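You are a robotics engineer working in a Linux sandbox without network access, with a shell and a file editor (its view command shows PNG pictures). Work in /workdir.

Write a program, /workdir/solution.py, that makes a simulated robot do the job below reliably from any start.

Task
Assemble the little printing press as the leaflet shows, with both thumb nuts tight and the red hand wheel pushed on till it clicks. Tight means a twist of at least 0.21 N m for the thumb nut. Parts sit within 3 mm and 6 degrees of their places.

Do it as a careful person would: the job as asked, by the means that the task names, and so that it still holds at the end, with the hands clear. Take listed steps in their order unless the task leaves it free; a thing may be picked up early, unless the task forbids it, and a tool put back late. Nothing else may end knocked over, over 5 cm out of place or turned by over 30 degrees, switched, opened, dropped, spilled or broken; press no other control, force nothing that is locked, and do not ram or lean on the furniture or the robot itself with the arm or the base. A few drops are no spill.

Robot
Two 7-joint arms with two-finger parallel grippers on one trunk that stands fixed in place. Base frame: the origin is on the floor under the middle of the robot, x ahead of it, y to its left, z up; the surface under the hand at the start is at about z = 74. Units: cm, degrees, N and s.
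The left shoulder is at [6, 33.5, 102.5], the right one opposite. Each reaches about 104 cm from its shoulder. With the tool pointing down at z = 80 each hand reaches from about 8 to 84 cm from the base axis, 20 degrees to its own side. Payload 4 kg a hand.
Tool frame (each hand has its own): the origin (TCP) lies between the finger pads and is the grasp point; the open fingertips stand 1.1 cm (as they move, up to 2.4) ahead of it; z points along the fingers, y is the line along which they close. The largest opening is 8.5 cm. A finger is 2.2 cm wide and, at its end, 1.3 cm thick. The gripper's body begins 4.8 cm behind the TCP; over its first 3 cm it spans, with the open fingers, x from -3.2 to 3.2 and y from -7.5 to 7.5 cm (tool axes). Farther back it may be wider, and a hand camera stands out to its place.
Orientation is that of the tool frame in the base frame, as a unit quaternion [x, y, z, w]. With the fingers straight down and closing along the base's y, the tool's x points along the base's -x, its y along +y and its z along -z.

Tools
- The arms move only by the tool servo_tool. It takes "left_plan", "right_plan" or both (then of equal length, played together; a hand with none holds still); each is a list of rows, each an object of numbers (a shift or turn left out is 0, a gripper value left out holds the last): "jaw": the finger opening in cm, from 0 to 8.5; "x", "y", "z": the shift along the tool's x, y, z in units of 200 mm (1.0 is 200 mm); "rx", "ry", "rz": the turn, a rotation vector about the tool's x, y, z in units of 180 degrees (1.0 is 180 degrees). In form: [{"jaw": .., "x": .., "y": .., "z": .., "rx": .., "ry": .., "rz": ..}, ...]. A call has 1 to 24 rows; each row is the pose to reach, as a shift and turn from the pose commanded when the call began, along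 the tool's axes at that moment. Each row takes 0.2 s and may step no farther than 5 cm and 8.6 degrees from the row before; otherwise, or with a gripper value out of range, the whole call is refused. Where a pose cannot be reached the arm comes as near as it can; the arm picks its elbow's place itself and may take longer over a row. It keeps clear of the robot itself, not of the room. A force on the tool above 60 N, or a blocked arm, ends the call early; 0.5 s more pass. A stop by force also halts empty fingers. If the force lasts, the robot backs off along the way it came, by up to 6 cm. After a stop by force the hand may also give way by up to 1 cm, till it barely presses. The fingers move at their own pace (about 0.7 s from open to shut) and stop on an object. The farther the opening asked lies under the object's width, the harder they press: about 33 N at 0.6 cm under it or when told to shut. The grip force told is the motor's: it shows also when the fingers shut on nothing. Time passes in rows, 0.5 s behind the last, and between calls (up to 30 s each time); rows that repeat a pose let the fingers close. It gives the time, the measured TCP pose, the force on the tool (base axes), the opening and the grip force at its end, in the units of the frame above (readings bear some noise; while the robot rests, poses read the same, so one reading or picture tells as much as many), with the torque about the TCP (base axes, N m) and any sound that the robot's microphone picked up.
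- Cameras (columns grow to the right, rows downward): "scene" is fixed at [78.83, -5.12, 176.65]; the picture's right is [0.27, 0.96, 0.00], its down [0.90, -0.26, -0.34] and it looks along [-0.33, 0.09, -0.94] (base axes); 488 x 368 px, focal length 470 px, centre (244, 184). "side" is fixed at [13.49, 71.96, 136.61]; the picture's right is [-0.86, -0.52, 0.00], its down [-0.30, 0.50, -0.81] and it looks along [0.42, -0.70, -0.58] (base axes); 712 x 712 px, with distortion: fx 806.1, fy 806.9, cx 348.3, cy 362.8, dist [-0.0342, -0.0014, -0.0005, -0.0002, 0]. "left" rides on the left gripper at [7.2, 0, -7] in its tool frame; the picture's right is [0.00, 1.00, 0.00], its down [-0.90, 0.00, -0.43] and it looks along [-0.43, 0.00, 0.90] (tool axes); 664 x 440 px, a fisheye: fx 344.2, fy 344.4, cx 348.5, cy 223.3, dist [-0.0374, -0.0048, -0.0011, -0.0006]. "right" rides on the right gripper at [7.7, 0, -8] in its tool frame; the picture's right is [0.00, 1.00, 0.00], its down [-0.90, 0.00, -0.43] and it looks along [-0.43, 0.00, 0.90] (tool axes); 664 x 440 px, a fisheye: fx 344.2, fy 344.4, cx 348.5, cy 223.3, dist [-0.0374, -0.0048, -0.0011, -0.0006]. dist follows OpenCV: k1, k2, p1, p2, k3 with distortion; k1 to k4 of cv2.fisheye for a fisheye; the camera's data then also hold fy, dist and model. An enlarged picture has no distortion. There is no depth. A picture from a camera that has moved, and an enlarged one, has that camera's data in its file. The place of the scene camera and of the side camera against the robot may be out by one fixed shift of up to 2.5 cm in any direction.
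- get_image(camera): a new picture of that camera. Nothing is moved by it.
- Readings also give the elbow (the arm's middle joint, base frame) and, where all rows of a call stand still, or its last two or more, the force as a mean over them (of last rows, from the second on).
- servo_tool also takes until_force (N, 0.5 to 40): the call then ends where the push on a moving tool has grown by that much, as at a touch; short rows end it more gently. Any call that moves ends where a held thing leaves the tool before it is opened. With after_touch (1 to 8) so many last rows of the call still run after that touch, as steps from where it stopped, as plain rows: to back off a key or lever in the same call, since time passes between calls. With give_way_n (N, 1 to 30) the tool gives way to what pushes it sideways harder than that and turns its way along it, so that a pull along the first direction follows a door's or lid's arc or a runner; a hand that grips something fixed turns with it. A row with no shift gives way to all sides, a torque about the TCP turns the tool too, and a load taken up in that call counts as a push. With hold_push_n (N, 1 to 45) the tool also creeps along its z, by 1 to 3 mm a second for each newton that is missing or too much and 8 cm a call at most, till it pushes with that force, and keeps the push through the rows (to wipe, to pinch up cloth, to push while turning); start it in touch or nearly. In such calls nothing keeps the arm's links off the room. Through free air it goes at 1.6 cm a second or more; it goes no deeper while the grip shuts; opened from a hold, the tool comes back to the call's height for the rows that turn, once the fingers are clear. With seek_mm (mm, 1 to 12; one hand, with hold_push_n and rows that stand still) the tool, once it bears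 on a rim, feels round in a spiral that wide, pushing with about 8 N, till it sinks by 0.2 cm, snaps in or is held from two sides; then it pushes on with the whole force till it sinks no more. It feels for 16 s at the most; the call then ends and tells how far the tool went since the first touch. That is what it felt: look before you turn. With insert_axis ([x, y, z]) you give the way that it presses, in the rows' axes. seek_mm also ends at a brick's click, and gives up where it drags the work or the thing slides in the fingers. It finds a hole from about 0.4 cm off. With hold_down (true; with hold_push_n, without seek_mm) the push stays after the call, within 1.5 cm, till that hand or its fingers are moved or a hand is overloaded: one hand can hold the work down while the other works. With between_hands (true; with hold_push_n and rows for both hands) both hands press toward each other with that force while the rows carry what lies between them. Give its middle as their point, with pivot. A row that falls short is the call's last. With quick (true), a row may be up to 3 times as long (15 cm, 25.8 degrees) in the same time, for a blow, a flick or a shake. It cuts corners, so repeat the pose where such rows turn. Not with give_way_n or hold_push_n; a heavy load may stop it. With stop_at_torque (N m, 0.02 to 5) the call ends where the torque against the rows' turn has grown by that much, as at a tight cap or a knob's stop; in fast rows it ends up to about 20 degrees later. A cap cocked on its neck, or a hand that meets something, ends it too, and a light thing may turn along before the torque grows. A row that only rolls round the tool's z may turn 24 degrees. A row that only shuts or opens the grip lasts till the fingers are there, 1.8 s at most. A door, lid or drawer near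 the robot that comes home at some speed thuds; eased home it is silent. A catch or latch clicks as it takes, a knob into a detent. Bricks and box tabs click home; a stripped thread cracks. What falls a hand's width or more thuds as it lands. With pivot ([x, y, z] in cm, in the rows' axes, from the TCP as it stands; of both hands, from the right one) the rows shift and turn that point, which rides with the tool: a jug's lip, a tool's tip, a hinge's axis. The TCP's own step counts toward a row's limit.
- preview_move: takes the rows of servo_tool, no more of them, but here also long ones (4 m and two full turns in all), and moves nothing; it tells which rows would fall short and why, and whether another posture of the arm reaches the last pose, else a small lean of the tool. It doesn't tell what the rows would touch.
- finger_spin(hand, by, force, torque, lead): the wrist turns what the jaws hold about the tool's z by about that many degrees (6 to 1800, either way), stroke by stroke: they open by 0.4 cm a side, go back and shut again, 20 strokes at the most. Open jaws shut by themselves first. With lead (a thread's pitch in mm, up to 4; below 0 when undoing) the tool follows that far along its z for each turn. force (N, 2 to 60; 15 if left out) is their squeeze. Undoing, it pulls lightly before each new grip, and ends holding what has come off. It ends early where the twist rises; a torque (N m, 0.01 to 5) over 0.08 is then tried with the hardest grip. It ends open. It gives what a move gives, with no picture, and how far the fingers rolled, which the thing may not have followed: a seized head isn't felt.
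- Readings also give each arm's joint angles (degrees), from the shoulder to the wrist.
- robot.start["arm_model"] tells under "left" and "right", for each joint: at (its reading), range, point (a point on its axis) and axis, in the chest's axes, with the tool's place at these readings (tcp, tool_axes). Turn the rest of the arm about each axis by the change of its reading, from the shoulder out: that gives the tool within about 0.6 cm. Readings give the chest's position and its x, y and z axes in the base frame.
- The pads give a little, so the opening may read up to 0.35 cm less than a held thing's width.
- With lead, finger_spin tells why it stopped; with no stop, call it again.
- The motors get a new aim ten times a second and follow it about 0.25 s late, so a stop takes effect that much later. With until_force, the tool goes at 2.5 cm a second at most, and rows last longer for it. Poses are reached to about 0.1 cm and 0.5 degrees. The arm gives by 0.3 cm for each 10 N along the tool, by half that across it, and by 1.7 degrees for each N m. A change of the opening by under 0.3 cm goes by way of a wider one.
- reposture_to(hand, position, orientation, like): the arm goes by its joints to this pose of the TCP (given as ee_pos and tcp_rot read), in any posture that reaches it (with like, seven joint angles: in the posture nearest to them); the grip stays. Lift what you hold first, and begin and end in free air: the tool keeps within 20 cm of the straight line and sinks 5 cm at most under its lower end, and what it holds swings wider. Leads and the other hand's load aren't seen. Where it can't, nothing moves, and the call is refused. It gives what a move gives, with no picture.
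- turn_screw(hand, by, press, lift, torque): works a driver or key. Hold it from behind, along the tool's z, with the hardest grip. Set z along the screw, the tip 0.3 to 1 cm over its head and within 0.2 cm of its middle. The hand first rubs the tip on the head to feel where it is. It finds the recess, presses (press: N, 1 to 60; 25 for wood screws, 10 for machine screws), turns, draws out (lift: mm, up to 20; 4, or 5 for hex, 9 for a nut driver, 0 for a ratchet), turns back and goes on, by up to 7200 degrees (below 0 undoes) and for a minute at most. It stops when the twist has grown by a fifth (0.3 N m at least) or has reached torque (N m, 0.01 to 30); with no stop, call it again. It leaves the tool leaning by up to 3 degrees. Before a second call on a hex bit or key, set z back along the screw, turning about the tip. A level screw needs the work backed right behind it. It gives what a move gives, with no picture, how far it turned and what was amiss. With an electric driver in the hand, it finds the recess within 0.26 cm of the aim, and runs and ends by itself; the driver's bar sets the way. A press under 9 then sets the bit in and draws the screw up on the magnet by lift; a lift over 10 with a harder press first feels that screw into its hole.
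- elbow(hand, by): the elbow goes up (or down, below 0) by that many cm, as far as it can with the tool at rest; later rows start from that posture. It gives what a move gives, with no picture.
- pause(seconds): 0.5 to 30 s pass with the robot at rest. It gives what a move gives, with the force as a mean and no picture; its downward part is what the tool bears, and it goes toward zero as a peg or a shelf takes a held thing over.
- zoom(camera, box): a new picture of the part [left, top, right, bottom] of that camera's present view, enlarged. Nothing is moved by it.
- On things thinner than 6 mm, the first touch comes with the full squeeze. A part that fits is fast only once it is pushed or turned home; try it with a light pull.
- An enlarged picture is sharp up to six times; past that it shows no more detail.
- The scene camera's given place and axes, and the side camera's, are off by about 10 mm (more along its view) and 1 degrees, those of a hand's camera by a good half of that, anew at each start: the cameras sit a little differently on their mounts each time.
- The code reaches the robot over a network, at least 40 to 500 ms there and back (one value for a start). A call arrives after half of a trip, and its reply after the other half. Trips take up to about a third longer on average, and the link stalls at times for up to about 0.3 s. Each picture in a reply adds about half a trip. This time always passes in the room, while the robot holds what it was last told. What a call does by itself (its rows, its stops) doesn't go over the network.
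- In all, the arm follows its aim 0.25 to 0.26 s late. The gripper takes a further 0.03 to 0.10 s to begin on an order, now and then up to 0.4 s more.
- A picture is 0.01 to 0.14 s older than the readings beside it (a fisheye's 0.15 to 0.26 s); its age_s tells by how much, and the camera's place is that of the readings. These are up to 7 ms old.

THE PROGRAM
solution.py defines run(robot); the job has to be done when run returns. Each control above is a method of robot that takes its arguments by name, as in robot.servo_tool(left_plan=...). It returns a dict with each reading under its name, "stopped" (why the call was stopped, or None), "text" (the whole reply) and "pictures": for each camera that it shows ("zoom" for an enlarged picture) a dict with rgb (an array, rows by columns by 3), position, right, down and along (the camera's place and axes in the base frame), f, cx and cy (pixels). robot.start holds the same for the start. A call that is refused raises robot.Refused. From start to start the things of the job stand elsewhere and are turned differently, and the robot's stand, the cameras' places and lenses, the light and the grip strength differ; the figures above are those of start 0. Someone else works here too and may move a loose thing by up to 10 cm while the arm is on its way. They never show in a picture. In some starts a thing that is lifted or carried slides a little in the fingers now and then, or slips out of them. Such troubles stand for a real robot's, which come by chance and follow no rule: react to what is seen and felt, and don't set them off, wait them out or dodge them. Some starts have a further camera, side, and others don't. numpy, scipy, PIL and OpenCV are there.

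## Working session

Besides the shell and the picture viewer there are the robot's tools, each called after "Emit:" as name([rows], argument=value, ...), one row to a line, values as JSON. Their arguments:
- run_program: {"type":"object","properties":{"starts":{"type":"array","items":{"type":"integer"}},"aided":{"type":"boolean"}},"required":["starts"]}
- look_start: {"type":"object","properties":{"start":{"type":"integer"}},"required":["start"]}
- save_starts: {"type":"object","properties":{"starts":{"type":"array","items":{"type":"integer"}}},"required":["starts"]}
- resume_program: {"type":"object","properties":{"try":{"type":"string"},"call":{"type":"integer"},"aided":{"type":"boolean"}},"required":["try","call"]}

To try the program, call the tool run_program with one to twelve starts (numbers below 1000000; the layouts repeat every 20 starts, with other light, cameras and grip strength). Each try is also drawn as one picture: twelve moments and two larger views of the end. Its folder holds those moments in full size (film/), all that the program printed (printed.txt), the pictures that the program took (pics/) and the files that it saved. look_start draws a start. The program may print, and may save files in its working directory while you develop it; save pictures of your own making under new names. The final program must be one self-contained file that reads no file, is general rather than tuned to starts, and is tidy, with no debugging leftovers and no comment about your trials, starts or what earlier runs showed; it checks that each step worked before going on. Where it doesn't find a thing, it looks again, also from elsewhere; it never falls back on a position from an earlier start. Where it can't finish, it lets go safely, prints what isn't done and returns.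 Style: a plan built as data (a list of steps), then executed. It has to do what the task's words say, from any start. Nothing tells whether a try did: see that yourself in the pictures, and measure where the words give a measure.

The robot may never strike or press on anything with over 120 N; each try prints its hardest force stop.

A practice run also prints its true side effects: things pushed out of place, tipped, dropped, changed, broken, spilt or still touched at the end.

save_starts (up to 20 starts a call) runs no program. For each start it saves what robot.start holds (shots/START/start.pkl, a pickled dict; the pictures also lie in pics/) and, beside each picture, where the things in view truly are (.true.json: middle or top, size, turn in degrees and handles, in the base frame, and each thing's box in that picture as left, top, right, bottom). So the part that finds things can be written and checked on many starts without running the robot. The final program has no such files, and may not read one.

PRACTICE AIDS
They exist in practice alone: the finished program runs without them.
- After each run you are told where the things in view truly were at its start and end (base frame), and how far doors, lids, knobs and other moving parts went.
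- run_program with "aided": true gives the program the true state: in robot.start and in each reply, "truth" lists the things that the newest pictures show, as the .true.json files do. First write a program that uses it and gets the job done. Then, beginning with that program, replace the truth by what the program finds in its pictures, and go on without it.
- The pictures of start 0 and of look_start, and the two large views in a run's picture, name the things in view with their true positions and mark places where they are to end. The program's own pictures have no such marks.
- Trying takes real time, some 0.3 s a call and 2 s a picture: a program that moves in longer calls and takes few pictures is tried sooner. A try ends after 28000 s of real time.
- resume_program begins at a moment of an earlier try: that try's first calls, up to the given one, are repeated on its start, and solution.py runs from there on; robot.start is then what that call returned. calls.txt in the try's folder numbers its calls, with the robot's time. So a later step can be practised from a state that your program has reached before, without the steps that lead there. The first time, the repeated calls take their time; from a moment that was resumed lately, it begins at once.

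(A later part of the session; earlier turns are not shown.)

```bash
cd /workdir; cat src/b_view.py; cat dev/n.sh dev/build.sh dev/logs.py dev/core.py dev/hook.py; ls runs
```

```text
# ------------------------------------------------------------------------------------------ vision

def to_pixels(lens, points):
    """Projects points given in the camera's own axes."""
    x, y, z = np.moveaxis(points, -1, 0)
    if lens.get("model") == "fisheye":
        r = np.maximum(np.hypot(x, y), 1e-9)
        theta = np.minimum(np.arctan2(r, z), 1.4)
        gain = theta * np.polyval([*lens["dist"][::-1], 1], theta ** 2) / r
    else:
        gain = 1 / np.maximum(z, 1e-3)
    return np.stack([lens["cx"] - 0.5 + lens["f"] * x * gain,
                     lens["cy"] - 0.5 + lens.get("fy", lens["f"]) * y * gain], axis=-1)


def camera_pose(picture):
    axes = np.c_[picture["right"], picture["down"], picture["along"]]
    return pose(picture["position"], Rotation.from_matrix(axes).as_matrix())


def sample(image, pixels):
    pixels = pixels.astype(np.float32)
    return cv2.remap(image, pixels[..., 0], pixels[..., 1], cv2.INTER_LINEAR,
                     borderMode=cv2.BORDER_REPLICATE)


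class View:
    """A picture, the pose of the arm's tool (or of the fixed camera) and the bodies that may hide things."""

    def __init__(self, picture, arm, tool, hand=(), bodies=()):
        self.picture, self.arm, self.tool = picture, arm, tool
        self.hand, self.blockers = hand, [*hand, *bodies]
        self.rgb = cv2.GaussianBlur(picture["rgb"].astype(np.float32), (0, 0), 0.9)
        self.tone = np.sqrt(self.rgb / 255 + 0.02)
        self.size = np.array(self.rgb.shape[1::-1])

    @property
    def camera(self):
        return self.tool @ self.arm.mount if self.arm else self.tool

    @property
    def eye(self):
        return self.camera[:3, 3]

    def among(self, bodies):
        """The same view, with only the hand and these bodies in the way."""
        view = copy(self)
        view.blockers = [*self.hand, *bodies]
        return view

    def project(self, points):
        return to_pixels(self.picture, apply(inv(self.camera), points))

    def scale(self, point):
        """Pixels per cm at a point."""
        return self.picture["f"] / norm(point - self.eye)

    def frames(self, points):
        pixels = self.project(points)
        return ((pixels > 5) & (pixels < self.size - 6)).all(-1)

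    def sees(self, points):
        free = self.frames(points)
        for shape, T in self.blockers:
            free &= ~shape.hides(apply(inv(T), self.eye), apply(inv(T), points), 0.0)
        return free

    def edges(self, shape, T, reach):
        """For the shape's visible edge samples: where they are, the way across each edge, how far
        that way the picture's own edge lies, and how clear it is."""
        index = shape.visible(apply(inv(T), self.eye))
        index = index[self.sees(apply(T, shape.points[index]))]
        if not len(index):
            return np.zeros((0, 3)), np.zeros((0, 3)), np.zeros(0), np.zeros(0)
        points, tangents = apply(T, shape.points[index]), shape.tangents[index] @ T[:3, :3].T
        across = unit(np.cross(points - self.eye, tangents))
        pixels = self.project(points)
        along = unit(self.project(points + 0.01 * tangents) - pixels)
        normal = along[:, ::-1] * [1, -1]
        scale = ((self.project(points + 0.01 * across) - pixels) * normal).sum(1) / 0.01
        span = max(1.5, reach * np.abs(scale).mean())
        steps = np.arange(-np.ceil(span) - 2, np.ceil(span) + 2.1, 0.5)
        lines = pixels[:, None] + steps[:, None] * normal[:, None]
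        profile = sum(sample(self.tone, lines + side * along[:, None]) for side in (-1.5, 0, 1.5)) / 3
        slope = norm(profile[:, 2:] - profile[:, :-2], axis=2)
        before, here, after, steps = slope[:, :-2], slope[:, 1:-1], slope[:, 2:], steps[2:-2]
        merit = np.minimum(here, 0.1 + 0.2 * here) * np.exp(-0.7 * (steps / span) ** 2)
        merit *= (here >= after) & (here > before)
        best = np.arange(len(index)), merit.argmax(1)
        curve = np.minimum(before[best] - 2 * here[best] + after[best], -1e-6)
        offset = steps[best[1]] + 0.25 * (before[best] - after[best]) / curve
        return points, across, offset / scale, np.clip(here[best] / 0.04, 0, 1) * (merit[best] > 0)


def fit(shape, T, views, reaches, stiffness=0.0, axes=np.eye(3), calibrate=False):
    """Moves a shape until its edges lie on those in the views. The stiffness holds its shifts and
    turns along the given axes back; with calibrate, the camera's mount is fitted along with it."""
    count = 12 if calibrate else 6
    hold = np.r_[np.broadcast_to(stiffness, 6), np.zeros(count - 6)]
    moved = np.zeros(count)
    for reach in reaches:
        rows, offsets, weights = [], [], []
        for view in views:
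            points, across, offset, clarity = view.edges(shape, T, reach)
            row = [across @ axes, np.cross(points - T[:3, 3], across) @ axes]
            if calibrate:
                own = view.camera[:3, :3]
                row += [-across @ own, -np.cross(points - view.eye, across) @ own]
            rows.append(np.hstack(row))
            offsets.append(offset)
            weights.append(clarity)
        J, offset, clarity = np.vstack(rows), np.hstack(offsets), np.hstack(weights)
        step = np.zeros(count)
        for power in (1, 1, 2, 2, 2):
            weight = clarity / (1 + ((offset - J @ step) / (0.3 * reach)) ** 2) ** power
            step = np.linalg.solve(J.T @ (J * weight[:, None]) + np.diag(hold + 0.05),
                                   J.T @ (weight * offset) - hold * moved)
        moved += step
        T = pose(T[:3, 3] + axes @ step[:3], spin(axes @ step[3:6]) @ T[:3, :3])
        if calibrate:
            views[0].arm.mount = views[0].arm.mount @ pose(step[6:9], spin(step[9:]))
    return T


def agreement(shape, T, views, tolerance=0.05):
    """For each visible edge sample of a shape, how well the pictures bear it out, from 0 to 1."""
    offset, clarity = np.hstack([view.edges(shape, T, 2 * tolerance)[2:] for view in views])
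    return np.minimum(2 * clarity, 1) * np.exp(-(offset / tolerance) ** 2)


def support(shape, T, views, tolerance=0.05):
    """The share of a shape's visible edges that the pictures bear out."""
    agreed = agreement(shape, T, views, tolerance)
    return agreed.sum() / max(len(agreed), 25)


def best_fit(shape, guesses, views, stiffness, axes=np.eye(3)):
    """Fits a shape from one guess after another until the pictures bear it out well; gives the best
    pose and its support."""
    best = None, -1.0
    for rank, guess in enumerate(guesses):
        T = fit(shape, guess, views, (0.3, 0.2, 0.12, 0.08, 0.05, 0.05), stiffness, axes)
        best = max(best, (T, support(shape, T, views, 0.04) - 0.04 * (rank > 0)), key=lambda pair: pair[1])
        if best[1] > 0.8:
            break
    return best


def is_deep_green(rgb):
    return (rgb[..., 1] + 8 > 1.13 * (rgb[..., 0] + 8)) & (rgb[..., 1] > 25)


def board_colour(view, frame):
    """The colour that the beige board under the press frame has in this picture."""
    around = box(np.arange(-11, 19.1), np.arange(-38, 38.1), [0])
    around = apply(frame, around[(np.abs(around[:, 0]) > 7) | (np.abs(around[:, 1]) > 10.5)])
    colours = sample(view.rgb, view.project(around)[None])[0]
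    colours = colours[view.sees(around) & ~is_deep_green(colours)]
    return np.median(colours if len(colours) > 30 else view.rgb.reshape(-1, 3), axis=0)


def coloured(rgb, board, name):
    """Which pixels have the named colour, judged against the board's to allow for the light."""
    red, green, blue = np.moveaxis(np.log((rgb + 8) / (board + 8)), -1, 0)
    return COLOURS[name](green, green - red, blue - green)


COLOURS = {
    "ground": lambda light, greener, bluer: (np.abs(light + 0.15) < 0.6) & (np.abs(bluer + 0.03) < 0.13) & (greener < 0.07) & (greener > -0.33),
    "green": lambda light, greener, bluer: greener - 0.4 * np.abs(bluer) > 0.08,
    "yellow": lambda light, greener, bluer: (bluer < -0.24) & (greener > -0.55),
    "red": lambda light, greener, bluer: (greener < -0.4) & (bluer > -0.15),
    "black": lambda light, greener, bluer: (light < -0.5) & (bluer > 0.06) & (np.abs(greener - 0.05) < 0.12),
    "white": lambda light, greener, bluer: (light > -0.05) & (bluer > 0.085),
    "grey": lambda light, greener, bluer: (light > -0.9) & (bluer > 0.085) & (np.abs(greener - 0.07) < 0.1),
}


def hull_measures(pixels):
    moments = cv2.moments(cv2.convexHull(pixels.astype(np.float32)))
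    return np.array([moments["m10"], moments["m01"]]) / moments["m00"], moments["m00"]


def frame_in(view, T):
    """The press frame's pose from one enlarged picture, beginning with its green silhouette."""
    green = coloured(view.rgb, board_colour(view, T), "green").astype(np.uint8)
    green = cv2.morphologyEx(green, cv2.MORPH_OPEN, np.ones((7, 7)))
    outlines = cv2.findContours(green, cv2.RETR_EXTERNAL, cv2.CHAIN_APPROX_NONE)[0]
    if not outlines:
        return T, 0.0
    middle, area = hull_measures(max(outlines, key=cv2.contourArea)[:, 0])
    casting = FRAME.corners[FRAME.corners[:, 2] < 9.9]
    best = T, 0.0
    for yaw in (0, 8, -8, 18, -18, 30, -30, 45, -45):
        guess = T @ turn("z", yaw)
        for _ in range(6):
            drawn, drawn_area = hull_measures(view.project(apply(guess, casting)))
            centre = apply(inv(view.camera), apply(guess, (0, 0, 3)))
            slide = np.r_[(middle - drawn) * centre[2] / view.picture["f"], 0]
            step = (centre + slide) * np.clip(np.sqrt(drawn_area / area), 0.9, 1.1) - centre
            guess = pose(view.camera[:3, :3] @ step) @ guess
        guess = fit(FRAME, guess, [view], (0.6, 0.5, 0.4), (0, 0, 0, 3e4, 3e4, 0))
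        guess = fit(FRAME, guess, [view], (0.3, 0.2, 0.12, 0.08))
        best = max(best, (guess, support(FRAME, guess, [view], 0.07)), key=lambda pair: pair[1])
        if best[1] > 0.6:
            break
    return best


class Plan:
    """A level grid over part of the table, onto which pictures are laid."""

    def __init__(self, centre, half_sizes, cell):
        self.cell = cell
        offsets = [cell * np.arange(-round(half / cell), round(half / cell) + 1) for half in half_sizes]
        self.points = np.dstack(np.meshgrid(*offsets, [0.0], indexing="ij")) + centre
        self.shape = self.points.shape[:2]

    def laid(self, view, image):
        return sample(image.astype(np.float32), view.project(self.points))

    def seen(self, view, bodies=()):
        """Which cells a picture shows, leaving out the silhouettes of its blockers and of the bodies."""
        hidden, origin = np.zeros(self.shape, np.uint8), self.points[0, 0]
        for shape, T in view.blockers + list(bodies):
            for corners in shape.pieces:
                rays = apply(T, corners) - view.eye
                spots = view.eye + rays * (origin[2] - view.eye[2]) / np.minimum(rays[:, 2:], -0.5)
                cells = np.rint((spots - origin)[:, 1::-1] / self.cell).astype(np.int32)
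                cv2.fillConvexPoly(hidden, cv2.convexHull(cells), 1)
        return view.frames(self.points) & (cv2.dilate(hidden, np.ones((3, 3))) == 0)

    def share(self, image, yaw, outer, inner=(0, 0), ahead=0.0):
        """The mean of a map over a turned rectangle, less an inner one, round every cell."""
        count = int(np.ceil((norm(outer) / 2 + abs(ahead)) / self.cell))
        x, y = np.mgrid[-count:count + 1, -count:count + 1] * self.cell
        c, s = np.cos(np.radians(yaw)), np.sin(np.radians(yaw))
        along, across = 2 * np.abs(c * x + s * y - ahead), 2 * np.abs(c * y - s * x)
        kernel = (along <= outer[0]) & (across <= outer[1]) & ~((along < inner[0]) & (across < inner[1]))
        return cv2.filter2D(image, -1, kernel / kernel.sum(), borderType=cv2.BORDER_CONSTANT)

    def peaks(self, scores, least, spacing):
        """The best places of a map, best first."""
        scores, found = scores.copy(), []
        while scores.max() > least and len(found) < 6:
            found.append((scores.max(), self.points[np.unravel_index(scores.argmax(), self.shape)]))
            scores[norm(self.points - found[-1][1], axis=2) < spacing] = 0
        return found


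def sightings(part, views, plan, frame, bodies):
    """Where patches of the part's colour and size show in whole pictures, the likeliest first."""
    best = np.zeros(plan.shape)
    patch = np.array(part.patch)
    for view in views:
        usable, board = plan.seen(view, bodies), board_colour(view, frame)
        own, ground = (plan.laid(view, coloured(view.rgb, board, name)) * usable for name in (part.colour, "ground"))
        ground = np.maximum(ground, 0.6 * ~usable).astype(np.float32)
        steepness = unit(view.eye - plan.points)[..., 2]
        for yaw in range(0, 180, 15) if patch[0] != patch[1] else (0,):
            inside = plan.share(own, yaw, patch)
            alike, bare = (plan.share(image, yaw, patch + 5, patch + 2.4) for image in (own, ground))
            best = np.maximum(best, (inside - 2 * alike) * (0.3 + 0.7 * bare) * (0.4 + 0.6 * steepness))
    return [place for _, place in plan.peaks(best, 0.2, 0.5 * patch[0] + 1.2)]


def changes(before, after, spots, near):
    """Of the spots, those at which two pictures of the fixed camera differ, the large and near ones first."""
    changed = norm(after.tone - before.tone, axis=2) > 0.045
    changed = cv2.morphologyEx(changed.astype(np.uint8), cv2.MORPH_CLOSE, np.ones((5, 5)))
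    _, _, sizes, middles = cv2.connectedComponentsWithStats(changed)
    pixels, found = after.project(spots), []
    for size, middle in zip(sizes[1:, cv2.CC_STAT_AREA], middles[1:]):
        misses = norm(pixels - middle, axis=1)
        if size >= 8 and misses.min() < 4:
            place = spots[np.argmin(misses - 0.3 * spots[:, 2])]
            found.append((norm((place - near)[:2]) - 0.3 * min(size, 50), place))
            note("  change", place, size) #DBG
    return [place for _, place in sorted(found, key=lambda pair: pair[0])]


def frame_among(views, plan):
    """The press frame's rough pose: the patch of deep green that is as large as its base."""
    seen = [plan.seen(view) for view in views]
    green = sum(plan.laid(view, is_deep_green(view.rgb)) * mask for view, mask in zip(views, seen))
    green = (green / np.maximum(sum(seen), 1)).astype(np.float32)
    found = []
    for yaw in range(-90, 90, 3):
        scores = plan.share(green, yaw, (12, 19)) - plan.share(green, yaw, (16, 23), (12, 19))
        found += [(score, shift(*place[:2], BOARD_LEVEL) @ turn("z", yaw))
                  for score, place in plan.peaks(scores, 0.35, 200)]
    return max(found, key=lambda pair: pair[0], default=(0, None))[1]


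def leaflet_in(views, plan, frame):
    """The pose of the leaflet's foot: a long white strip with bare ground before it and beside it."""
    white = np.max([plan.laid(view, coloured(view.rgb, board_colour(view, frame), "white")) * plan.seen(view)
                    for view in views], axis=0)
    found = []
    for yaw in heading(frame) + np.arange(-12, 13, 2):
< truncated lines 302-331 >
...tlines = []
        for view in views:
            index = shape.visible(axes.T @ (view.eye - centre))
            index = index[np.linspace(0, len(index) - 1, 70).astype(int)]
            outlines.append((shape.points[index] @ axes.T, shape.tangents[index] @ axes.T))
        for height in heights:
            place, scores = np.r_[centre[:2], height], 0.0
            for view, responses, (points, tangents) in zip(views, maps, outlines):
                rays = points + place - view.eye
                spots = view.eye + rays * (centre[2] - view.eye[2]) / rays[:, 2:]
                cells = np.rint((spots - plan.points[0, 0])[:, :2] / cell).astype(int)
                across = np.cross(rays, tangents)
                bins = np.rint(np.arctan2(across[:, 1], across[:, 0]) * 8 / np.pi).astype(int) % 8
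                flat = (bins * plan.shape[0] + cells[:, 0]) * plan.shape[1] + cells[:, 1]
                scores = scores + responses.take(flat[:, None] + flat_slides, mode="clip").mean(0)
            ranked.append((scores.max(), pose(place + np.r_[slides[scores.argmax()] * cell, 0], axes)))
    return [T for _, T in sorted(ranked, key=lambda pair: -pair[0])]


def likeness(part, T, views):
    """How much speaks for a part at a pose in all, and the share of its edges and colour that does."""
    body = part.shape.pieces[0]
    inner = apply(T, 0.4 * body.mean(0) + 0.6 * body)
    shares = []
    for view in views:
        board = view.arm.board * np.median(view.rgb[::8, ::8, 1]) / view.arm.board[1]
        colours = sample(view.rgb, view.project(np.r_[inner, (inner + T[:3, 3]) / 2])[None])
        shares.append(np.any([coloured(colours, board, name) for name in part.hues], axis=0).mean())
    agreed = agreement(part.shape, T, views) * min(1.0, 0.4 + 1.5 * np.mean(shares))
    return (agreed - 0.3).sum(), agreed.sum() / max(len(agreed), 0.3 * part.shape.sharp.sum())


def identify(part, views, centre, levels, scope, possible):
    """Finds a part near the centre, resting on one of the levels: upright, on another side, or aslant.
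    Gives its pose and how well that is borne out."""
    def weigh(poses):
        return [(*likeness(part, T, views), T) for T in poses if possible(part, T, 0.25)]

    ranked = [(-np.inf, 0.0, pose(centre))]
    for ups in part.attitudes():
        guesses = []
        for up in ups:
            heights = np.array(levels) - (part.shape.corners @ up).min()
            guesses += [((turn("z", yaw) @ aligning(up, UP))[:3, :3], heights) for yaw in part.yaws(up)]
        hits = islice((T for T in search(part.shape, views, centre, guesses, scope) if possible(part, T, 0.45)), 8)
        hits = [fit(part.shape, T, views, (0.35, 0.25), (0, 0, 0, 20, 20, 0)) for T in hits]
        ranked += weigh(fit(part.shape, T, views, (0.2, 0.12, 0.08, 0.06)) for T in hits)
        ranked += weigh(fit(part.shape, T, views, (0.3, 0.3, 0.2, 0.2, 0.12, 0.08, 0.06))
                        for T in max(ranked, key=lambda hit: hit[0])[2] @ np.array(HALF_TURNS))
        _, score, T = max(ranked, key=lambda hit: hit[0])
        if score > part.sure:
            break
    return part.righted(T, views), score


class Clutter:
    """Where whole pictures show bare ground, and so where loose things may be."""

    def __init__(self, views, board):
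        self.plan = Plan(apply(board, (4, 0, 0)), (34, 62), 0.2)
        self.maps = []
        for view in views:
            bare = self.plan.laid(view, coloured(view.rgb, board_colour(view, board), "ground")) > 0.5
            self.maps.append((view.eye, np.pad(self.plan.seen(view) * np.where(bare, 2, 1).astype(np.uint8), 1)))

    def at(self, points):
        """Which points may lie inside something: pictures show them, but none shows bare ground behind."""
        origin, shown = self.plan.points[0, 0], np.zeros(len(points), np.uint8)
        for eye, kinds in self.maps:
            rays = points - eye
            spots = eye + rays * (origin[2] - eye[2]) / np.minimum(rays[:, 2:], -0.5)
            cells = np.rint((spots - origin)[:, :2] / self.plan.cell).astype(int) + 1
            shown = np.maximum(shown, kinds[tuple(cells.clip(0, np.array(kinds.shape) - 1).T)])
        return shown == 1

    def cost(self, points):
        """A cost for how many of a hand's points may strike loose things."""
        count = self.at(points[points[:, 2] < self.plan.points[0, 0, 2] + 6.5]).sum()
        return 0.5 * count + 3 * max(count - 5, 0)
#!/bin/bash
# n.sh run start from-pattern [lines] [exclude]
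grep '^#' /workdir/runs/$1_start$2/notes.txt | sed -n "/$3/,\$p" | grep -v -E "calibrat|outlook|parked|refit|entry|${5:-zzzz}" | sed -E -e 's/; the commanded pose.*\[\[/ [[/' -e 's/the (left|right) arm was stopped: //' -e 's/ (left|right) \[[-0-9. ]*\]$/ \1/' | cut -c1-170 | head -${4:-30}
#!/bin/bash
# build.sh [extra.py] ; REPLAY="('folder',n)" optional; CLEAN=1 for the bare program
cd /workdir
if [ -n "$CLEAN" ]; then cat src/[a-z]_*.py | grep -v '#DBG$' > solution.py; exit; fi
{ cat src/[a-z]_*.py; [ -n "$1" ] && cat $1; echo "REPLAY=${REPLAY:-None}; DROPS=${DROPS:-None}; CAP=${CAP:-3000}"; cat dev/hook.py; } > solution.py
exec(open('/workdir/dev/core.py').read())
def load_log(folder):
    out=[]
    with open(folder+'/log.pkl','rb') as f:
        while True:
            try: out.append(pickle.load(f))
            except EOFError: break
    return out[0] if isinstance(out[0],tuple) else (out[0],out[1:])
def pic_of(log,n):
    name,kw,r=log[n-1]
    c,p=next(iter(r['pictures'].items())) if name=='zoom' else (kw['camera'],r['pictures'][kw['camera']])
    return dict(p,rgb=cv2.imdecode(p['rgb'],1))
def bench_at(folder,n,cls=None):
    """readings as of call n, mounts from the notes"""
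    st,log=load_log(folder); B=(cls or Assembler)(type('R',(),dict(start=st,Refused=KeyError))())
    return B,log
def view_at(B,log,n,bodies=()):
    A={a.name:a for a in B.arms}; arm=A[log[n-1][1]['camera']]
    for _,_,r in log[:n]: arm.readings.update(r)
    return arm.view_of(pic_of(log,n),bodies)
import re
def bench_from(folder):
    """An Assembler with mounts refitted from the logged calibration views."""
    B,log=bench_at(folder,0)
    notes=open(folder+'/notes.txt').read().split('\n')
    for arm in B.arms:
        views=[]
        for l in notes:
            m=re.match(r'#(\d+) \S+ calibration (\w+) \S+ \S+ \[(.*?)\] (\S+)',l)
            if m and m[2]==arm.name and float(m[4])>0.55: views.append(view_at(B,log,int(m[1])))
            m=re.match(r'#(\d+) \S+ calibrated (\w+) \[(.*?)\] \[(.*?)\] \[(.*?)\]',l)
            if m and m[2]==arm.name: p,r,d=[np.array(m[k].split(),float) for k in (3,4,5)]
        arm.mount=arm.stated_mount@pose(d)
        T=fit(FRAME,pose(p,spin(np.radians(r))),views,(0.5,0.4,0.3,0.2,0.12,0.08,0.06),calibrate=True)
        arm.board=np.median([board_colour(v,T) for v in views],axis=0); B.frame=B.board=shift(*T[:3,3])@turn('z',heading(T))
    return B,log,notes
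import os,glob,pickle,json,sys
os.environ.setdefault('OPENBLAS_NUM_THREADS','1')
def note(*a): pass
for f in sorted(glob.glob('/workdir/src/[a-z]_*.py')): exec(compile(open(f).read(),f,'exec'))
def draw(view,shape,T,img=None,tol=0.04):
    img=np.ascontiguousarray(view.picture['rgb'][:,:,::-1]).copy() if img is None else img
    P,a,o,c=view.edges(shape,T,0.08)
    for (u,v),oo,g in zip(view.project(P),o,c):
        good=abs(oo)<tol and g>0.25
        cv2.circle(img,(int(u*16),int(v*16)),16,(255,255,0) if good else (255,0,255),-1,cv2.LINE_AA,4)
    return img
def sheet(ims,fn='/tmp/m.png',cols=4,size=None,labels=None):
    ims=[cv2.resize(i,(size,int(size*i.shape[0]/i.shape[1])),interpolation=cv2.INTER_AREA) if size else i.copy() for i in ims]
    h=max(i.shape[0] for i in ims); w=max(i.shape[1] for i in ims)
    M=np.zeros(((len(ims)+cols-1)//cols*h,cols*w,3),np.uint8)
    for k,i in enumerate(ims):
        if i.ndim==2: i=np.dstack([i]*3)
        M[k//cols*h:k//cols*h+i.shape[0],k%cols*w:k%cols*w+i.shape[1]]=i
        if labels: cv2.putText(M,str(labels[k]),(k%cols*w+3,k//cols*h+14),0,0.5,(255,0,255),1,cv2.LINE_AA)
    cv2.imwrite(fn,M)
class FakeRobot:
    def __init__(s,start): s.start=start
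def truth_of(s):
    th={}
    for f in glob.glob(f'/workdir/shots/{s}/pics/*.true.json'):
        for t in json.load(open(f))['things']: th[(t['name'],tuple(t['centre']))]=t
    return list(th.values())
def load_data(folder):
    d=pickle.load(open(folder+'/data.pkl','rb')); B=Bench(FakeRobot(d['start'])); B.frame=d['frame']; A={a.name:a for a in B.arms}
    for n,a in A.items(): a.mount=d['mount'][n]; a.board=d['board'][n]
    def un(p): return View(p['pic'],A[p['hand']],p['tool'],[(FINGER,p['tool']@T) for T in finger_poses(8.5)])
    d['survey']=[un(p) for p in d['survey']]
    for c in d['close']: c['views']=[un(p) for p in c['views']]; c['whole']=un(c['whole'])
    return B,d
def bgr(v): return np.ascontiguousarray(v.picture['rgb'][:,:,::-1])
KIND={'steel roller':STEEL_ROLLER,'press bed':PRESS_BED,'fern printing block':FERN_BLOCK,'rubber roller':RUBBER_ROLLER,'brass bearing':BRASS_BEARING,'top plate':TOP_PLATE,'thumb nut':THUMB_NUT,'red hand wheel':HAND_WHEEL}

# ---- development harness
import pickle as _pk, traceback as _tb, time as _tm, glob as _gl, json as _js
def _entries(fn):
    with open(fn, 'rb') as f:
        while True:
            try: yield _pk.load(f)
            except EOFError: return
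class _Log:
    def __init__(s, robot, replay=None):
        s.r, s.Refused, s.start, s.log, s.n, s.count, s.f = robot, robot.Refused, robot.start, [], 0, 0, open('log.pkl', 'wb')
        if replay:
            s.replay, s.count = _entries(replay[0] + '/log.pkl'), replay[1]
            s.start = next(s.replay)
        _pk.dump(s.start, s.f)
    def __getattr__(s, name):
        def call(**kw):
            s.n += 1
            if s.n <= s.count:
                n0, k0, packed = next(s.replay)
                assert n0 == name, (s.n, n0, name)
                r = dict(packed, pictures={c: dict(p, rgb=cv2.imdecode(p['rgb'], 1)) for c, p in packed['pictures'].items()})
            else:
                try: r = getattr(s.r, name)(**kw)
                except s.Refused:
                    s.n -= 1
                    raise
                if r.get('t', 0) > CAP: raise TimeoutError('time cap')
                packed = dict(r, pictures={c: dict(p, rgb=cv2.imencode('.png', p['rgb'])[1]) for c, p in r['pictures'].items()})
            _pk.dump((name, kw, packed), s.f); s.f.flush()
            s.log.append((name, None, {k: r[k] for k in ('t', 'truth') if k in r}))
            return r
        return call
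_nf = open('notes.txt', 'w')
def _fm(a):
    if isinstance(a, np.ndarray): return '[' + ' '.join(_fm(float(x)) for x in a.ravel()) + ']'
    if isinstance(a, (float, np.floating)): return f'{a:.2f}'.rstrip('0').rstrip('.')
    if isinstance(a, (list, tuple)): return '[' + ' '.join(map(_fm, a)) + ']'
    return str(a)
def note(*a):
    t = next((r['t'] for _, _, r in LOG.log[::-1] if 't' in r), 0)
    _nf.write(f'#{LOG.n} {t:.0f}s ' + ' '.join(map(_fm, a)) + '\n'); _nf.flush()
def _verdict(robot):
    th = robot.get_image(camera='scene').get('truth')
    if not th: return
    F = next(t for r in [{'truth': th}] + [r for _, _, r in LOG.log[::-1]] for t in r.get('truth') or [] if 'frame' in t['name'])
    T = shift(*F['centre'][:2], 74.6) @ turn('z', (F['yaw'] + 180) % 180 - 90)
    want = {'steel': [(0, 0, 2.7)], 'bed': [(0, 0, 4.7)], 'fern': [(0, -5.61, 5.5)], 'rubber': [(-1.2, 0, 7.6)], 'bearing': [(4.2, 0, 9), (-4.2, 0, 9)],
            'plate': [(0, 0, 10.35)], 'nut': [(4.2, 2, 11.7), (-4.2, -2, 11.7)], 'wheel': [(-7.2, 0, 7.6)]}
    out = []
    for t in th:
        for k, ps in want.items():
            if k in t['name']:
                e = norm(apply(inv(T), t['centre']) - ps, axis=1).min()
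                out.append(f"{k} {e:.2f}/{t['yaw'] - F['yaw']:.0f}/{t['tilt']}")
    note('VERDICT', F['centre'], F['yaw'], '; '.join(out))
def _truth(name):
    for _, _, r in LOG.log[::-1][:3]:
        for t in r.get('truth') or []:
            if name in t['name']: note('   truth', t['name'], t['centre'], t['yaw'], t['tilt'])
        if r.get('truth'): return
if DROPS:
    _bring, _travel, _state = Assembler.bring, Arm.travel, dict(armed=False, done=set())
    def _b(self, step):
        rng = _state.setdefault('rng', np.random.default_rng(int(LOG.start['pictures']['scene']['rgb'].sum())))
        if step.words not in _state['done']:
            _state['done'].add(step.words)
            _state['armed'] = rng.random() < DROPS.get(step.part.name, 0)
        _state['name'] = step.part.name
        try: return _bring(self, step)
        finally: _state['armed'] = False
    def _t(self, legs, *a, **k):
        if not _state['armed'] or len(legs) < 2: return _travel(self, legs, *a, **k)
        _state['armed'] = False
        poses, rng = legs[0] + legs[1], _state['rng']
        n = len(poses) if rng.random() < 0.25 else int(rng.integers(len(legs[0]), len(poses) + 1))
        self.play(legs[0])
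        if n > len(legs[0]): self.play(poses[len(legs[0]):n])
        self.play(route(self.pose, self.pose @ turn('y', rng.normal() * 10) @ turn('x', rng.normal() * 10)))
        self.set_jaw(8.5); self.set_jaw(0)
        LOG.get_image(camera='scene'); note('INJECTED', self.pose[:3, 3]); _truth(_state['name'].split()[0])
        raise Setback('injected drop')
    Assembler.bring, Arm.travel = _b, _t
_run = run
def run(robot):
    global LOG
    LOG = _Log(robot, REPLAY)
    t0 = _tm.time()
    try: _run(LOG)
    except Exception: print(_tb.format_exc())
    finally:
        try: _verdict(robot)
        except Exception: note('no verdict')
        print('calls', LOG.n, 'real', round(_tm.time() - t0), 'cpu', round(_tm.process_time()))
        print('peak MB', __import__('resource').getrusage(0).ru_maxrss // 1024)
002_start0
003_start0
005_start0
006_start0
007_start0
008_start0
009_start0
010_start100
010_start101
010_start102
010_start103
010_start104
010_start105
010_start106
010_start107
010_start108
010_start109
010_start112
010_start116
011_start120
011_start124
011_start127
011_start129
012_start140
012_start141
012_start142
012_start143
012_start145
012_start146
012_start148
012_start149
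012_start150
012_start151
012_start152
012_start154
013_start160
013_start161
013_start162
013_start163
013_start164
013_start165
013_start167
013_start168
013_start170
013_start171
013_start173
013_start175
014_start180
014_start181
014_start182
014_start183
014_start184
014_start185
014_start186
014_start187
014_start188
014_start189
014_start190
014_start191
015_start180
016_start180
017_start200
017_start201
017_start202
017_start203
017_start204
017_start205
017_start206
017_start207
017_start208
017_start209
017_start210
017_start211
018_start211
019_start211
020_start212
020_start213
020_start214
020_start215
020_start216
020_start217
020_start218
020_start219
020_start220
020_start221
020_start222
020_start223
```

```bash
cd /workdir; grep '^#' runs/020_start221/notes.txt | grep -v -E "outlook|parked|calibration" | cut -c1-260 | sed -n 1,110p
```

```text
#18 42s frame [39.6 -10.4 74.6] -3 leaflet [61.57 -7.8 74.3] -1
#30 60s calibrated right [40.24 -9.99 74.62] [-0.04 -0.09 0.12] [-0.27 0.14 0.25] [0.77 0.82 0.77 0.79]
#44 86s calibrated left [40.23 -10 74.64] [-0 -0.05 -0.12] [0.39 -0.46 -0.65] [0.76 0.81 0.76 0.77]
#44 86s board [0.04 -0.04 -0] 0.12
#48 96s STEP lay the steel roller in the lower slots
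#59 108s examined steel roller [37.36 6.76 75.94] [38.18 6.97 76.68] -0.07 0.26 0.77 left [32.6 26.3 -23.6 106.9 19.5 47.5 -66.9]
#59 108s grasps 28 [2.02 2.02 2.52 2.52 6.27 7.23 8.52 8.52]
#59 108s grasp left [38.17 6.97 78.25] -0.07 0.26 2.8 4.2 True 2.02
#64 119s again [-0 0 0] 0.74
#67 124s shut [-0.01 0.03 -0.03] 2.76 [-0.1 0.2 1.7]
#70 127s in hand [0.08 0 1.6] moved [0.07 0 -0] [0 0.03 0.09] 0.81 2.76
#75 134s in hand [0.09 0 1.58] moved [0.01 -0 -0.02] [0 0.04 0.02] 0.85 2.76
#75 134s refit [-0.01 0.02 0] 0.03 0.76
#80 138s entry [0.02 0.02 -0.08] 0.04 [22 58.1 -64.6 77.6 52.5 76.1 92.5]
#84 152s fed 4 0.1 [0.08 -0.01 0.1] [-0.9 0.2 -3.1] None
#88 155s centred [0 0.05 0.12] [-0.2 -1.3 -3.3]
#99 164s refit [0.02 -0 0] -0.15 0.71
#99 164s confirm steel roller [0.1 0.01 0.02] 0.27 0.71
#99 164s STEP lay the bed on the steel roller
#111 188s examined press bed [40.66 30.16 75.94] [40.69 30.22 75.13] -171.79 3.16 0.84 left [18.2 4 -10.2 136.8 21.8 25.2 -46.9]
#111 188s grasps 36 [1.26 1.26 2.26 2.26 5.76 5.76 7.26 7.26]
#111 188s grasp left [41.51 24.59 77.38] 98.21 3.16 5.6 7 True 1.26
#115 195s again [0 0 0] 0.92
#118 200s shut [-0.04 -0.04 -0.04] 5.59 [-0.6 0.2 1]
#121 204s in hand [-5.82 0.01 1.98] moved [-0.06 0.01 0.01] [-0.27 -0.58 -0.02] 0.85 5.59
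#127 216s in hand [-5.84 0 1.97] moved [-0.02 -0 -0.01] [0.21 0.17 0.05] 0.89 5.59
#127 216s refit [-0.04 -0.03 0] 0.15 0.73
#135 223s entry [0.07 0.03 0.02] 0.25 [58.9 41.8 18.9 91.8 -16.2 49.7 -123.6]
#136 226s fed 4 -0.04 [0.06 -0.01 -0.04] [-0.9 1.5 1.3] None
#140 229s centred [0.07 -0.09 0.06] [-0.5 -0.8 1.4]
#151 239s refit [0.03 0.02 0] -0.01 0.81
#151 239s confirm press bed [0.09 -0.01 -0.01] 0.25 0.85
#151 239s STEP set the fern block in the bed
#163 259s examined fern block [52.96 8.56 75.94] [53.09 8.51 75.31] 83.01 4.85 0.79 left [28.5 36.3 -10.2 88.8 11.4 51.6 -43.4]
#163 259s grasps 36 [0.4 0.4 1.4 1.4 3.24 3.24 4.24 4.24]
#163 259s grasp left [53.1 8.31 77.66] -6.99 4.85 3.6 5 True 0.4
#168 271s again [0.01 0.03 0.06] 0.91
#171 276s shut [0.01 -0.01 0.01] 3.6 [0 -0.3 0.2]
#174 279s in hand [-0.06 0 2.37] moved [-0.05 0 0.03] [0.61 0.26 -0.21] 0.93 3.6
#176 286s SETBACK the left arm was stopped: stopped in row 6 (left hand): the held thing left the tool; the commanded pose is now the measured one [[47.41 -23.19 82.19]]
#181 296s   change [48.46 -23.24 75.44] 518
#181 296s   change [52.66 8.26 75.44] 533
#189 304s examined fern block [48.46 -23.24 75.44] [48.9 -23.38 76.14] -96.67 31.71 0.75 right [-7.7 30.7 -28.9 102.6 19.1 51.7 14.9]
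#189 304s grasps 15 [4.14 5.14 6.48 7.48 11.49 11.49 12.14 13.48]
#189 304s grasp right [48.77 -24.58 78.1] -96.67 31.71 4 5.4 True 4.14
#194 323s again [0 -0 0] 0.43
#197 328s shut [-0.01 -0.02 -0.02] 3.99 [0 0.9 -0.3]
#200 331s in hand [-0.09 -0.03 2.33] moved [-0.11 -0.03 0.01] [-0.13 0.55 0.39] 0.9 3.99
#204 337s in hand [-0.09 -0.03 2.36] moved [-0 -0.01 0.03] [-0.16 -1.12 0.13] 0.8 3.99
#204 337s refit [-0.04 -0 -0] 0.15 0.74
#209 341s entry [0.04 -0.05 -0.05] 0.13 [-14.4 48 -65.3 113.7 53.6 56.7 102.1]
#210 345s fed 4 -0.09 [0.12 -0.03 -0.09] [-0.4 0.1 0.9] None
#214 348s centred [0.02 0.02 0.01] [-0.1 0.4 -0.1]
#224 356s refit [0.02 0.02 -0] 0.17 0.79
#224 356s confirm fern block [-0.05 0.04 -0.02] 1.1 0.69
#224 356s STEP lay the rubber roller in the upper slots
#236 379s examined rubber roller [37.96 -26.84 75.94] [38.25 -27.01 76.83] 0.09 0.36 0.8 right [-2.8 6.5 -19.6 128.9 0.5 40.7 27.9]
#236 379s grasps 76 [0.03 0.03 1.03 1.03 2.03 2.03 2.53 2.53]
#236 379s grasp right [38.24 -27.01 78.41] 0.09 0.36 2.8 4.2 True 0.03
#243 392s again [-0 -0.02 -0.01] 0.84
#246 397s shut [-0.03 -0 -0.04] 2.76 [0.5 0.9 0.3]
#249 400s in hand [0.07 -0 1.62] moved [0.03 -0 0.01] [-0 -0.21 0.03] 0.79 2.76
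#254 409s in hand [0.07 -0.01 1.62] moved [0 -0 -0] [-0 -0.46 0.09] 0.75 2.76
#254 409s refit [-0.02 -0.03 -0] -0.09 0.82
#259 415s entry [0 -0.07 -0.01] 0.23 [1.5 35.7 -47.4 106.5 32.1 52.5 116.4]
#261 422s fed 4 0.02 [-0.02 -0 0.02] [0.9 -0.6 -0.3] None
#261 422s centred [-0.02 -0 -0] [0.9 -0.6 -0.3]
#271 430s refit [0.03 0.02 0] 0.02 0.8
#271 430s confirm rubber roller [-0.04 -0 -0] 0.45 0.77
#271 430s STEP slide the far bearing in
#284 454s examined bearing [51.16 -12.44 75.94] [51.42 -12.17 75.42] 48.61 1.38 0.8 right [10 31.4 -25.2 102.8 16.7 44.5 1.7]
#284 454s grasps 14 [1.12 4.42 4.75 4.75 7.12 7.55 7.55 10.42]
#284 454s grasp right [51.37 -12.21 78.01] 138.61 1.38 2.1 3.5 True 1.12
#289 464s again [0 -0 -0] 0.81
#292 469s shut [-0.05 -0.04 -0.01] 2.08 [-0.4 -0.4 0.3]
#295 472s in hand [-0 -0 2.6] moved [-0.05 -0 0.01] [0.07 0.56 0.46] 0.84 2.08
#298 477s SETBACK the right arm was stopped: stopped in row 5 (right hand): the force on the tool changed by as much as was asked; the commanded pose now lies on the row's line, as far along as the tool got [[44.4 -9.98 89.36]]
#301 482s SETBACK the right arm was stopped: stopped in row 5 (right hand): the force on the tool changed by as much as was asked; the commanded pose now lies on the row's line, as far along as the tool got [[44.43 -10.01 89.36]]
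#306 495s laid [54.3 -10.03 75.42] 0.33 [0.02 -0.01 -0.01] 0.36
#317 504s examined bearing [54.3 -10.03 75.42] [54.31 -10.05 75.39] -179.51 1.84 0.78 right [53.3 50.4 19.3 68.2 -1 74.1 -128.7]
#317 504s grasps 32 [1.15 1.15 3.95 3.95 4.67 4.67 4.84 4.84]
#317 504s grasp right [54.38 -10.1 77.97] 90.49 1.84 2.1 3.5 True 1.15
#321 510s again [0.01 -0 0.02] 0.84
#324 515s shut [0.08 -0.06 0.02] 2.06 [0.3 -0.2 0.2]
#327 518s in hand [-0.11 0 2.57] moved [-0.03 0 0] [0.4 2.29 0.55] 0.84 2.06
#330 523s SETBACK the right arm was stopped: stopped in row 5 (right hand): the force on the tool changed by as much as was asked; the commanded pose now lies on the row's line, as far along as the tool got [[44.49 -10.05 89.33]]
#333 527s SETBACK the right arm was stopped: stopped in row 5 (right hand): the force on the tool changed by as much as was asked; the commanded pose now lies on the row's line, as far along as the tool got [[44.46 -10.15 89.34]]
#338 541s laid [52.31 -10 75.44] 0.33 [0.06 0.02 0.01] 2.36
#349 549s examined bearing [52.31 -10 75.44] [52.36 -10.02 75.44] -179.6 0.98 0.78 right [46.6 58.8 20.1 49.8 -2.7 83.5 -123.8]
#349 549s grasps 28 [3.58 3.58 6.38 6.38 7.22 7.22 7.28 7.28]
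#349 549s grasp right [52.4 -10 78.02] 90.4 0.98 2.1 3.5 True 3.58
#353 557s again [-0.01 -0.01 -0.03] 0.83
#356 562s shut [-0.02 0.07 0] 2.09 [-0.9 -0.1 0.3]
#359 564s in hand [-0.04 -0.01 2.58] moved [-0.07 -0.01 0] [0.53 1.95 0.01] 0.83 2.09
#362 569s SETBACK the right arm was stopped: stopped in row 5 (right hand): the force on the tool changed by as much as was asked; the commanded pose now lies on the row's line, as far along as the tool got [[44.5 -10.01 89.34]]
#365 574s SETBACK the right arm was stopped: stopped in row 5 (right hand): the force on the tool changed by as much as was asked; the commanded pose now lies on the row's line, as far along as the tool got [[44.39 -10.1 89.35]]
#370 588s laid [52.23 -10 75.42] 0.32 [-0.02 0.01 -0.01] 2.51
#381 597s examined bearing [52.23 -10 75.42] [52.25 -10.02 75.4] 179.64 0.53 0.8 right [47 58.5 20.3 50.4 -2.8 83.1 -123.8]
#381 597s grasps 29 [3.54 3.54 6.34 6.34 7.27 7.27 10.03 10.03]
#381 597s grasp right [52.28 -10.03 77.98] 89.64 0.53 2.1 3.5 True 3.54
#389 607s again [-0 -0 0] 0.82
#392 612s shut [0.02 -0.03 0.01] 2.1 [-0.4 0.2 0]
#395 615s in hand [-0.1 -0 2.56] moved [-0.11 -0 -0.01] [-0.13 1.89 0.39] 0.82 2.1
#398 620s SETBACK the right arm was stopped: stopped in row 5 (right hand): the force on the tool changed by as much as was asked; the commanded pose now lies on the row's line, as far along as the tool got [[44.41 -10.1 89.32]]
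#401 624s SETBACK the right arm was stopped: stopped in row 5 (right hand): the force on the tool changed by as much as was asked; the commanded pose now lies on the row's line, as far along as the tool got [[44.45 -10.2 89.32]]
#406 638s laid [54.26 -10.05 75.41] 0.16 [-0.01 -0.03 -0.02] 2.35
#417 647s examined bearing [54.26 -10.05 75.41] [54.29 -10.05 75.35] -179.18 1.63 0.79 right [54.9 50.5 22.4 68.7 -3.3 73.7 -127.1]
#417 647s grasps 32 [1.14 1.14 3.94 3.94 4.72 4.72 4.79 4.79]
#417 647s grasp right [54.36 -10.07 77.93] 90.82 1.63 2.1 3.5 True 1.14
#423 655s again [-0.02 0 0.04] 0.79
```

```bash
cd /workdir; sed -n 40,62p src/e_bench.py; sed -n 298,335p src/b_view.py
```

```text
    def way(self, arm, goal, opening=8.5, load=None, start=None, via=()):
        """A way for a hand. A load is carried low, so that it has not far to fall."""
        if load is None:
            return arm.way(goal, self.skyline, hand_points(opening), BOARD_LEVEL + 7.5, start)
        return arm.way(goal, self.skyline, np.r_[hand_points(opening), load], BOARD_LEVEL + 3.3, start, via, low=True)

    def ways(self, goal, opening):
        """Ways to a goal for an empty hand: for the arm at work from where it is, then for either
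        arm from its parking place."""
        arms = sorted(self.arms, key=lambda arm: (arm is not self.active, -arm.side * goal[1, 3]))
        for arm, start in [(arm, None) for arm in arms if arm is self.active] + [(arm, arm.parked) for arm in arms]:
            way = self.way(arm, goal, opening, start=start)
            if way:
                way.parks_first = start is not None
                yield way

    def go(self, way, opening):
        if way.parks_first and way.arm is self.active:
            self.park(way.arm)
        self.use(way.arm)
        way.arm.travel(way.legs, opening)

    white = np.max([plan.laid(view, coloured(view.rgb, board_colour(view, frame), "white")) * plan.seen(view)
                    for view in views], axis=0)
    found = []
    for yaw in heading(frame) + np.arange(-12, 13, 2):
        scores = plan.share(white, yaw, (1.5, 42), ahead=0.75) - plan.share(white, yaw, (1.5, 42), ahead=-1.0)
        scores -= 0.3 * plan.share(white, yaw, (1.5, 48), (2, 43), ahead=0.75)
        found += [(score, pose(place) @ turn("z", yaw)) for score, place in plan.peaks(scores, 0.55, 100)]
    return max(found, key=lambda pair: pair[0], default=(0, None))[1]


def edge_responses(image):
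    """For eight directions, how near each cell lies to an edge across that direction."""
    dx, dy = np.gradient(image, axis=(0, 1))
    slopes = [norm(np.cos(a) * dx + np.sin(a) * dy, axis=2) for a in np.arange(8) * np.pi / 8]
    maps = []
    for k, slope in enumerate(slopes):
        edge = np.clip((slope - 1.5 * slopes[k - 4]) / 0.035, 0, 1).astype(np.float32)
        maps.append(np.maximum.reduce([weight * cv2.dilate(edge, np.ones((size, size)))
                                       for size, weight in ((1, 1.0), (3, 0.85), (5, 0.45))]))
    return np.array(maps) - 0.5 * np.mean(maps, axis=0)


def search(shape, views, centre, guesses, scope):
    """Slides each guess (axes, and heights to try) over a level plane round the centre; gives the
    poses that match the pictures' edges best."""
    cell = max(0.08, shape.radius / 45)
    plan = Plan(centre, [1.3 * shape.radius + scope + 1.5] * 2, cell)
    maps = [edge_responses(plan.laid(view, cv2.GaussianBlur(view.tone, (0, 0), 0.4 * cell * view.scale(centre))))
            for view in views]
    slides = np.array(list(product(range(-int(scope / cell), int(scope / cell) + 1, 2), repeat=2)))
    flat_slides = slides[:, 0] * plan.shape[1] + slides[:, 1]
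    ranked = []
    for axes, heights in guesses:
        outlines = []
        for view in views:
            index = shape.visible(axes.T @ (view.eye - centre))
            index = index[np.linspace(0, len(index) - 1, 70).astype(int)]
            outlines.append((shape.points[index] @ axes.T, shape.tangents[index] @ axes.T))
```

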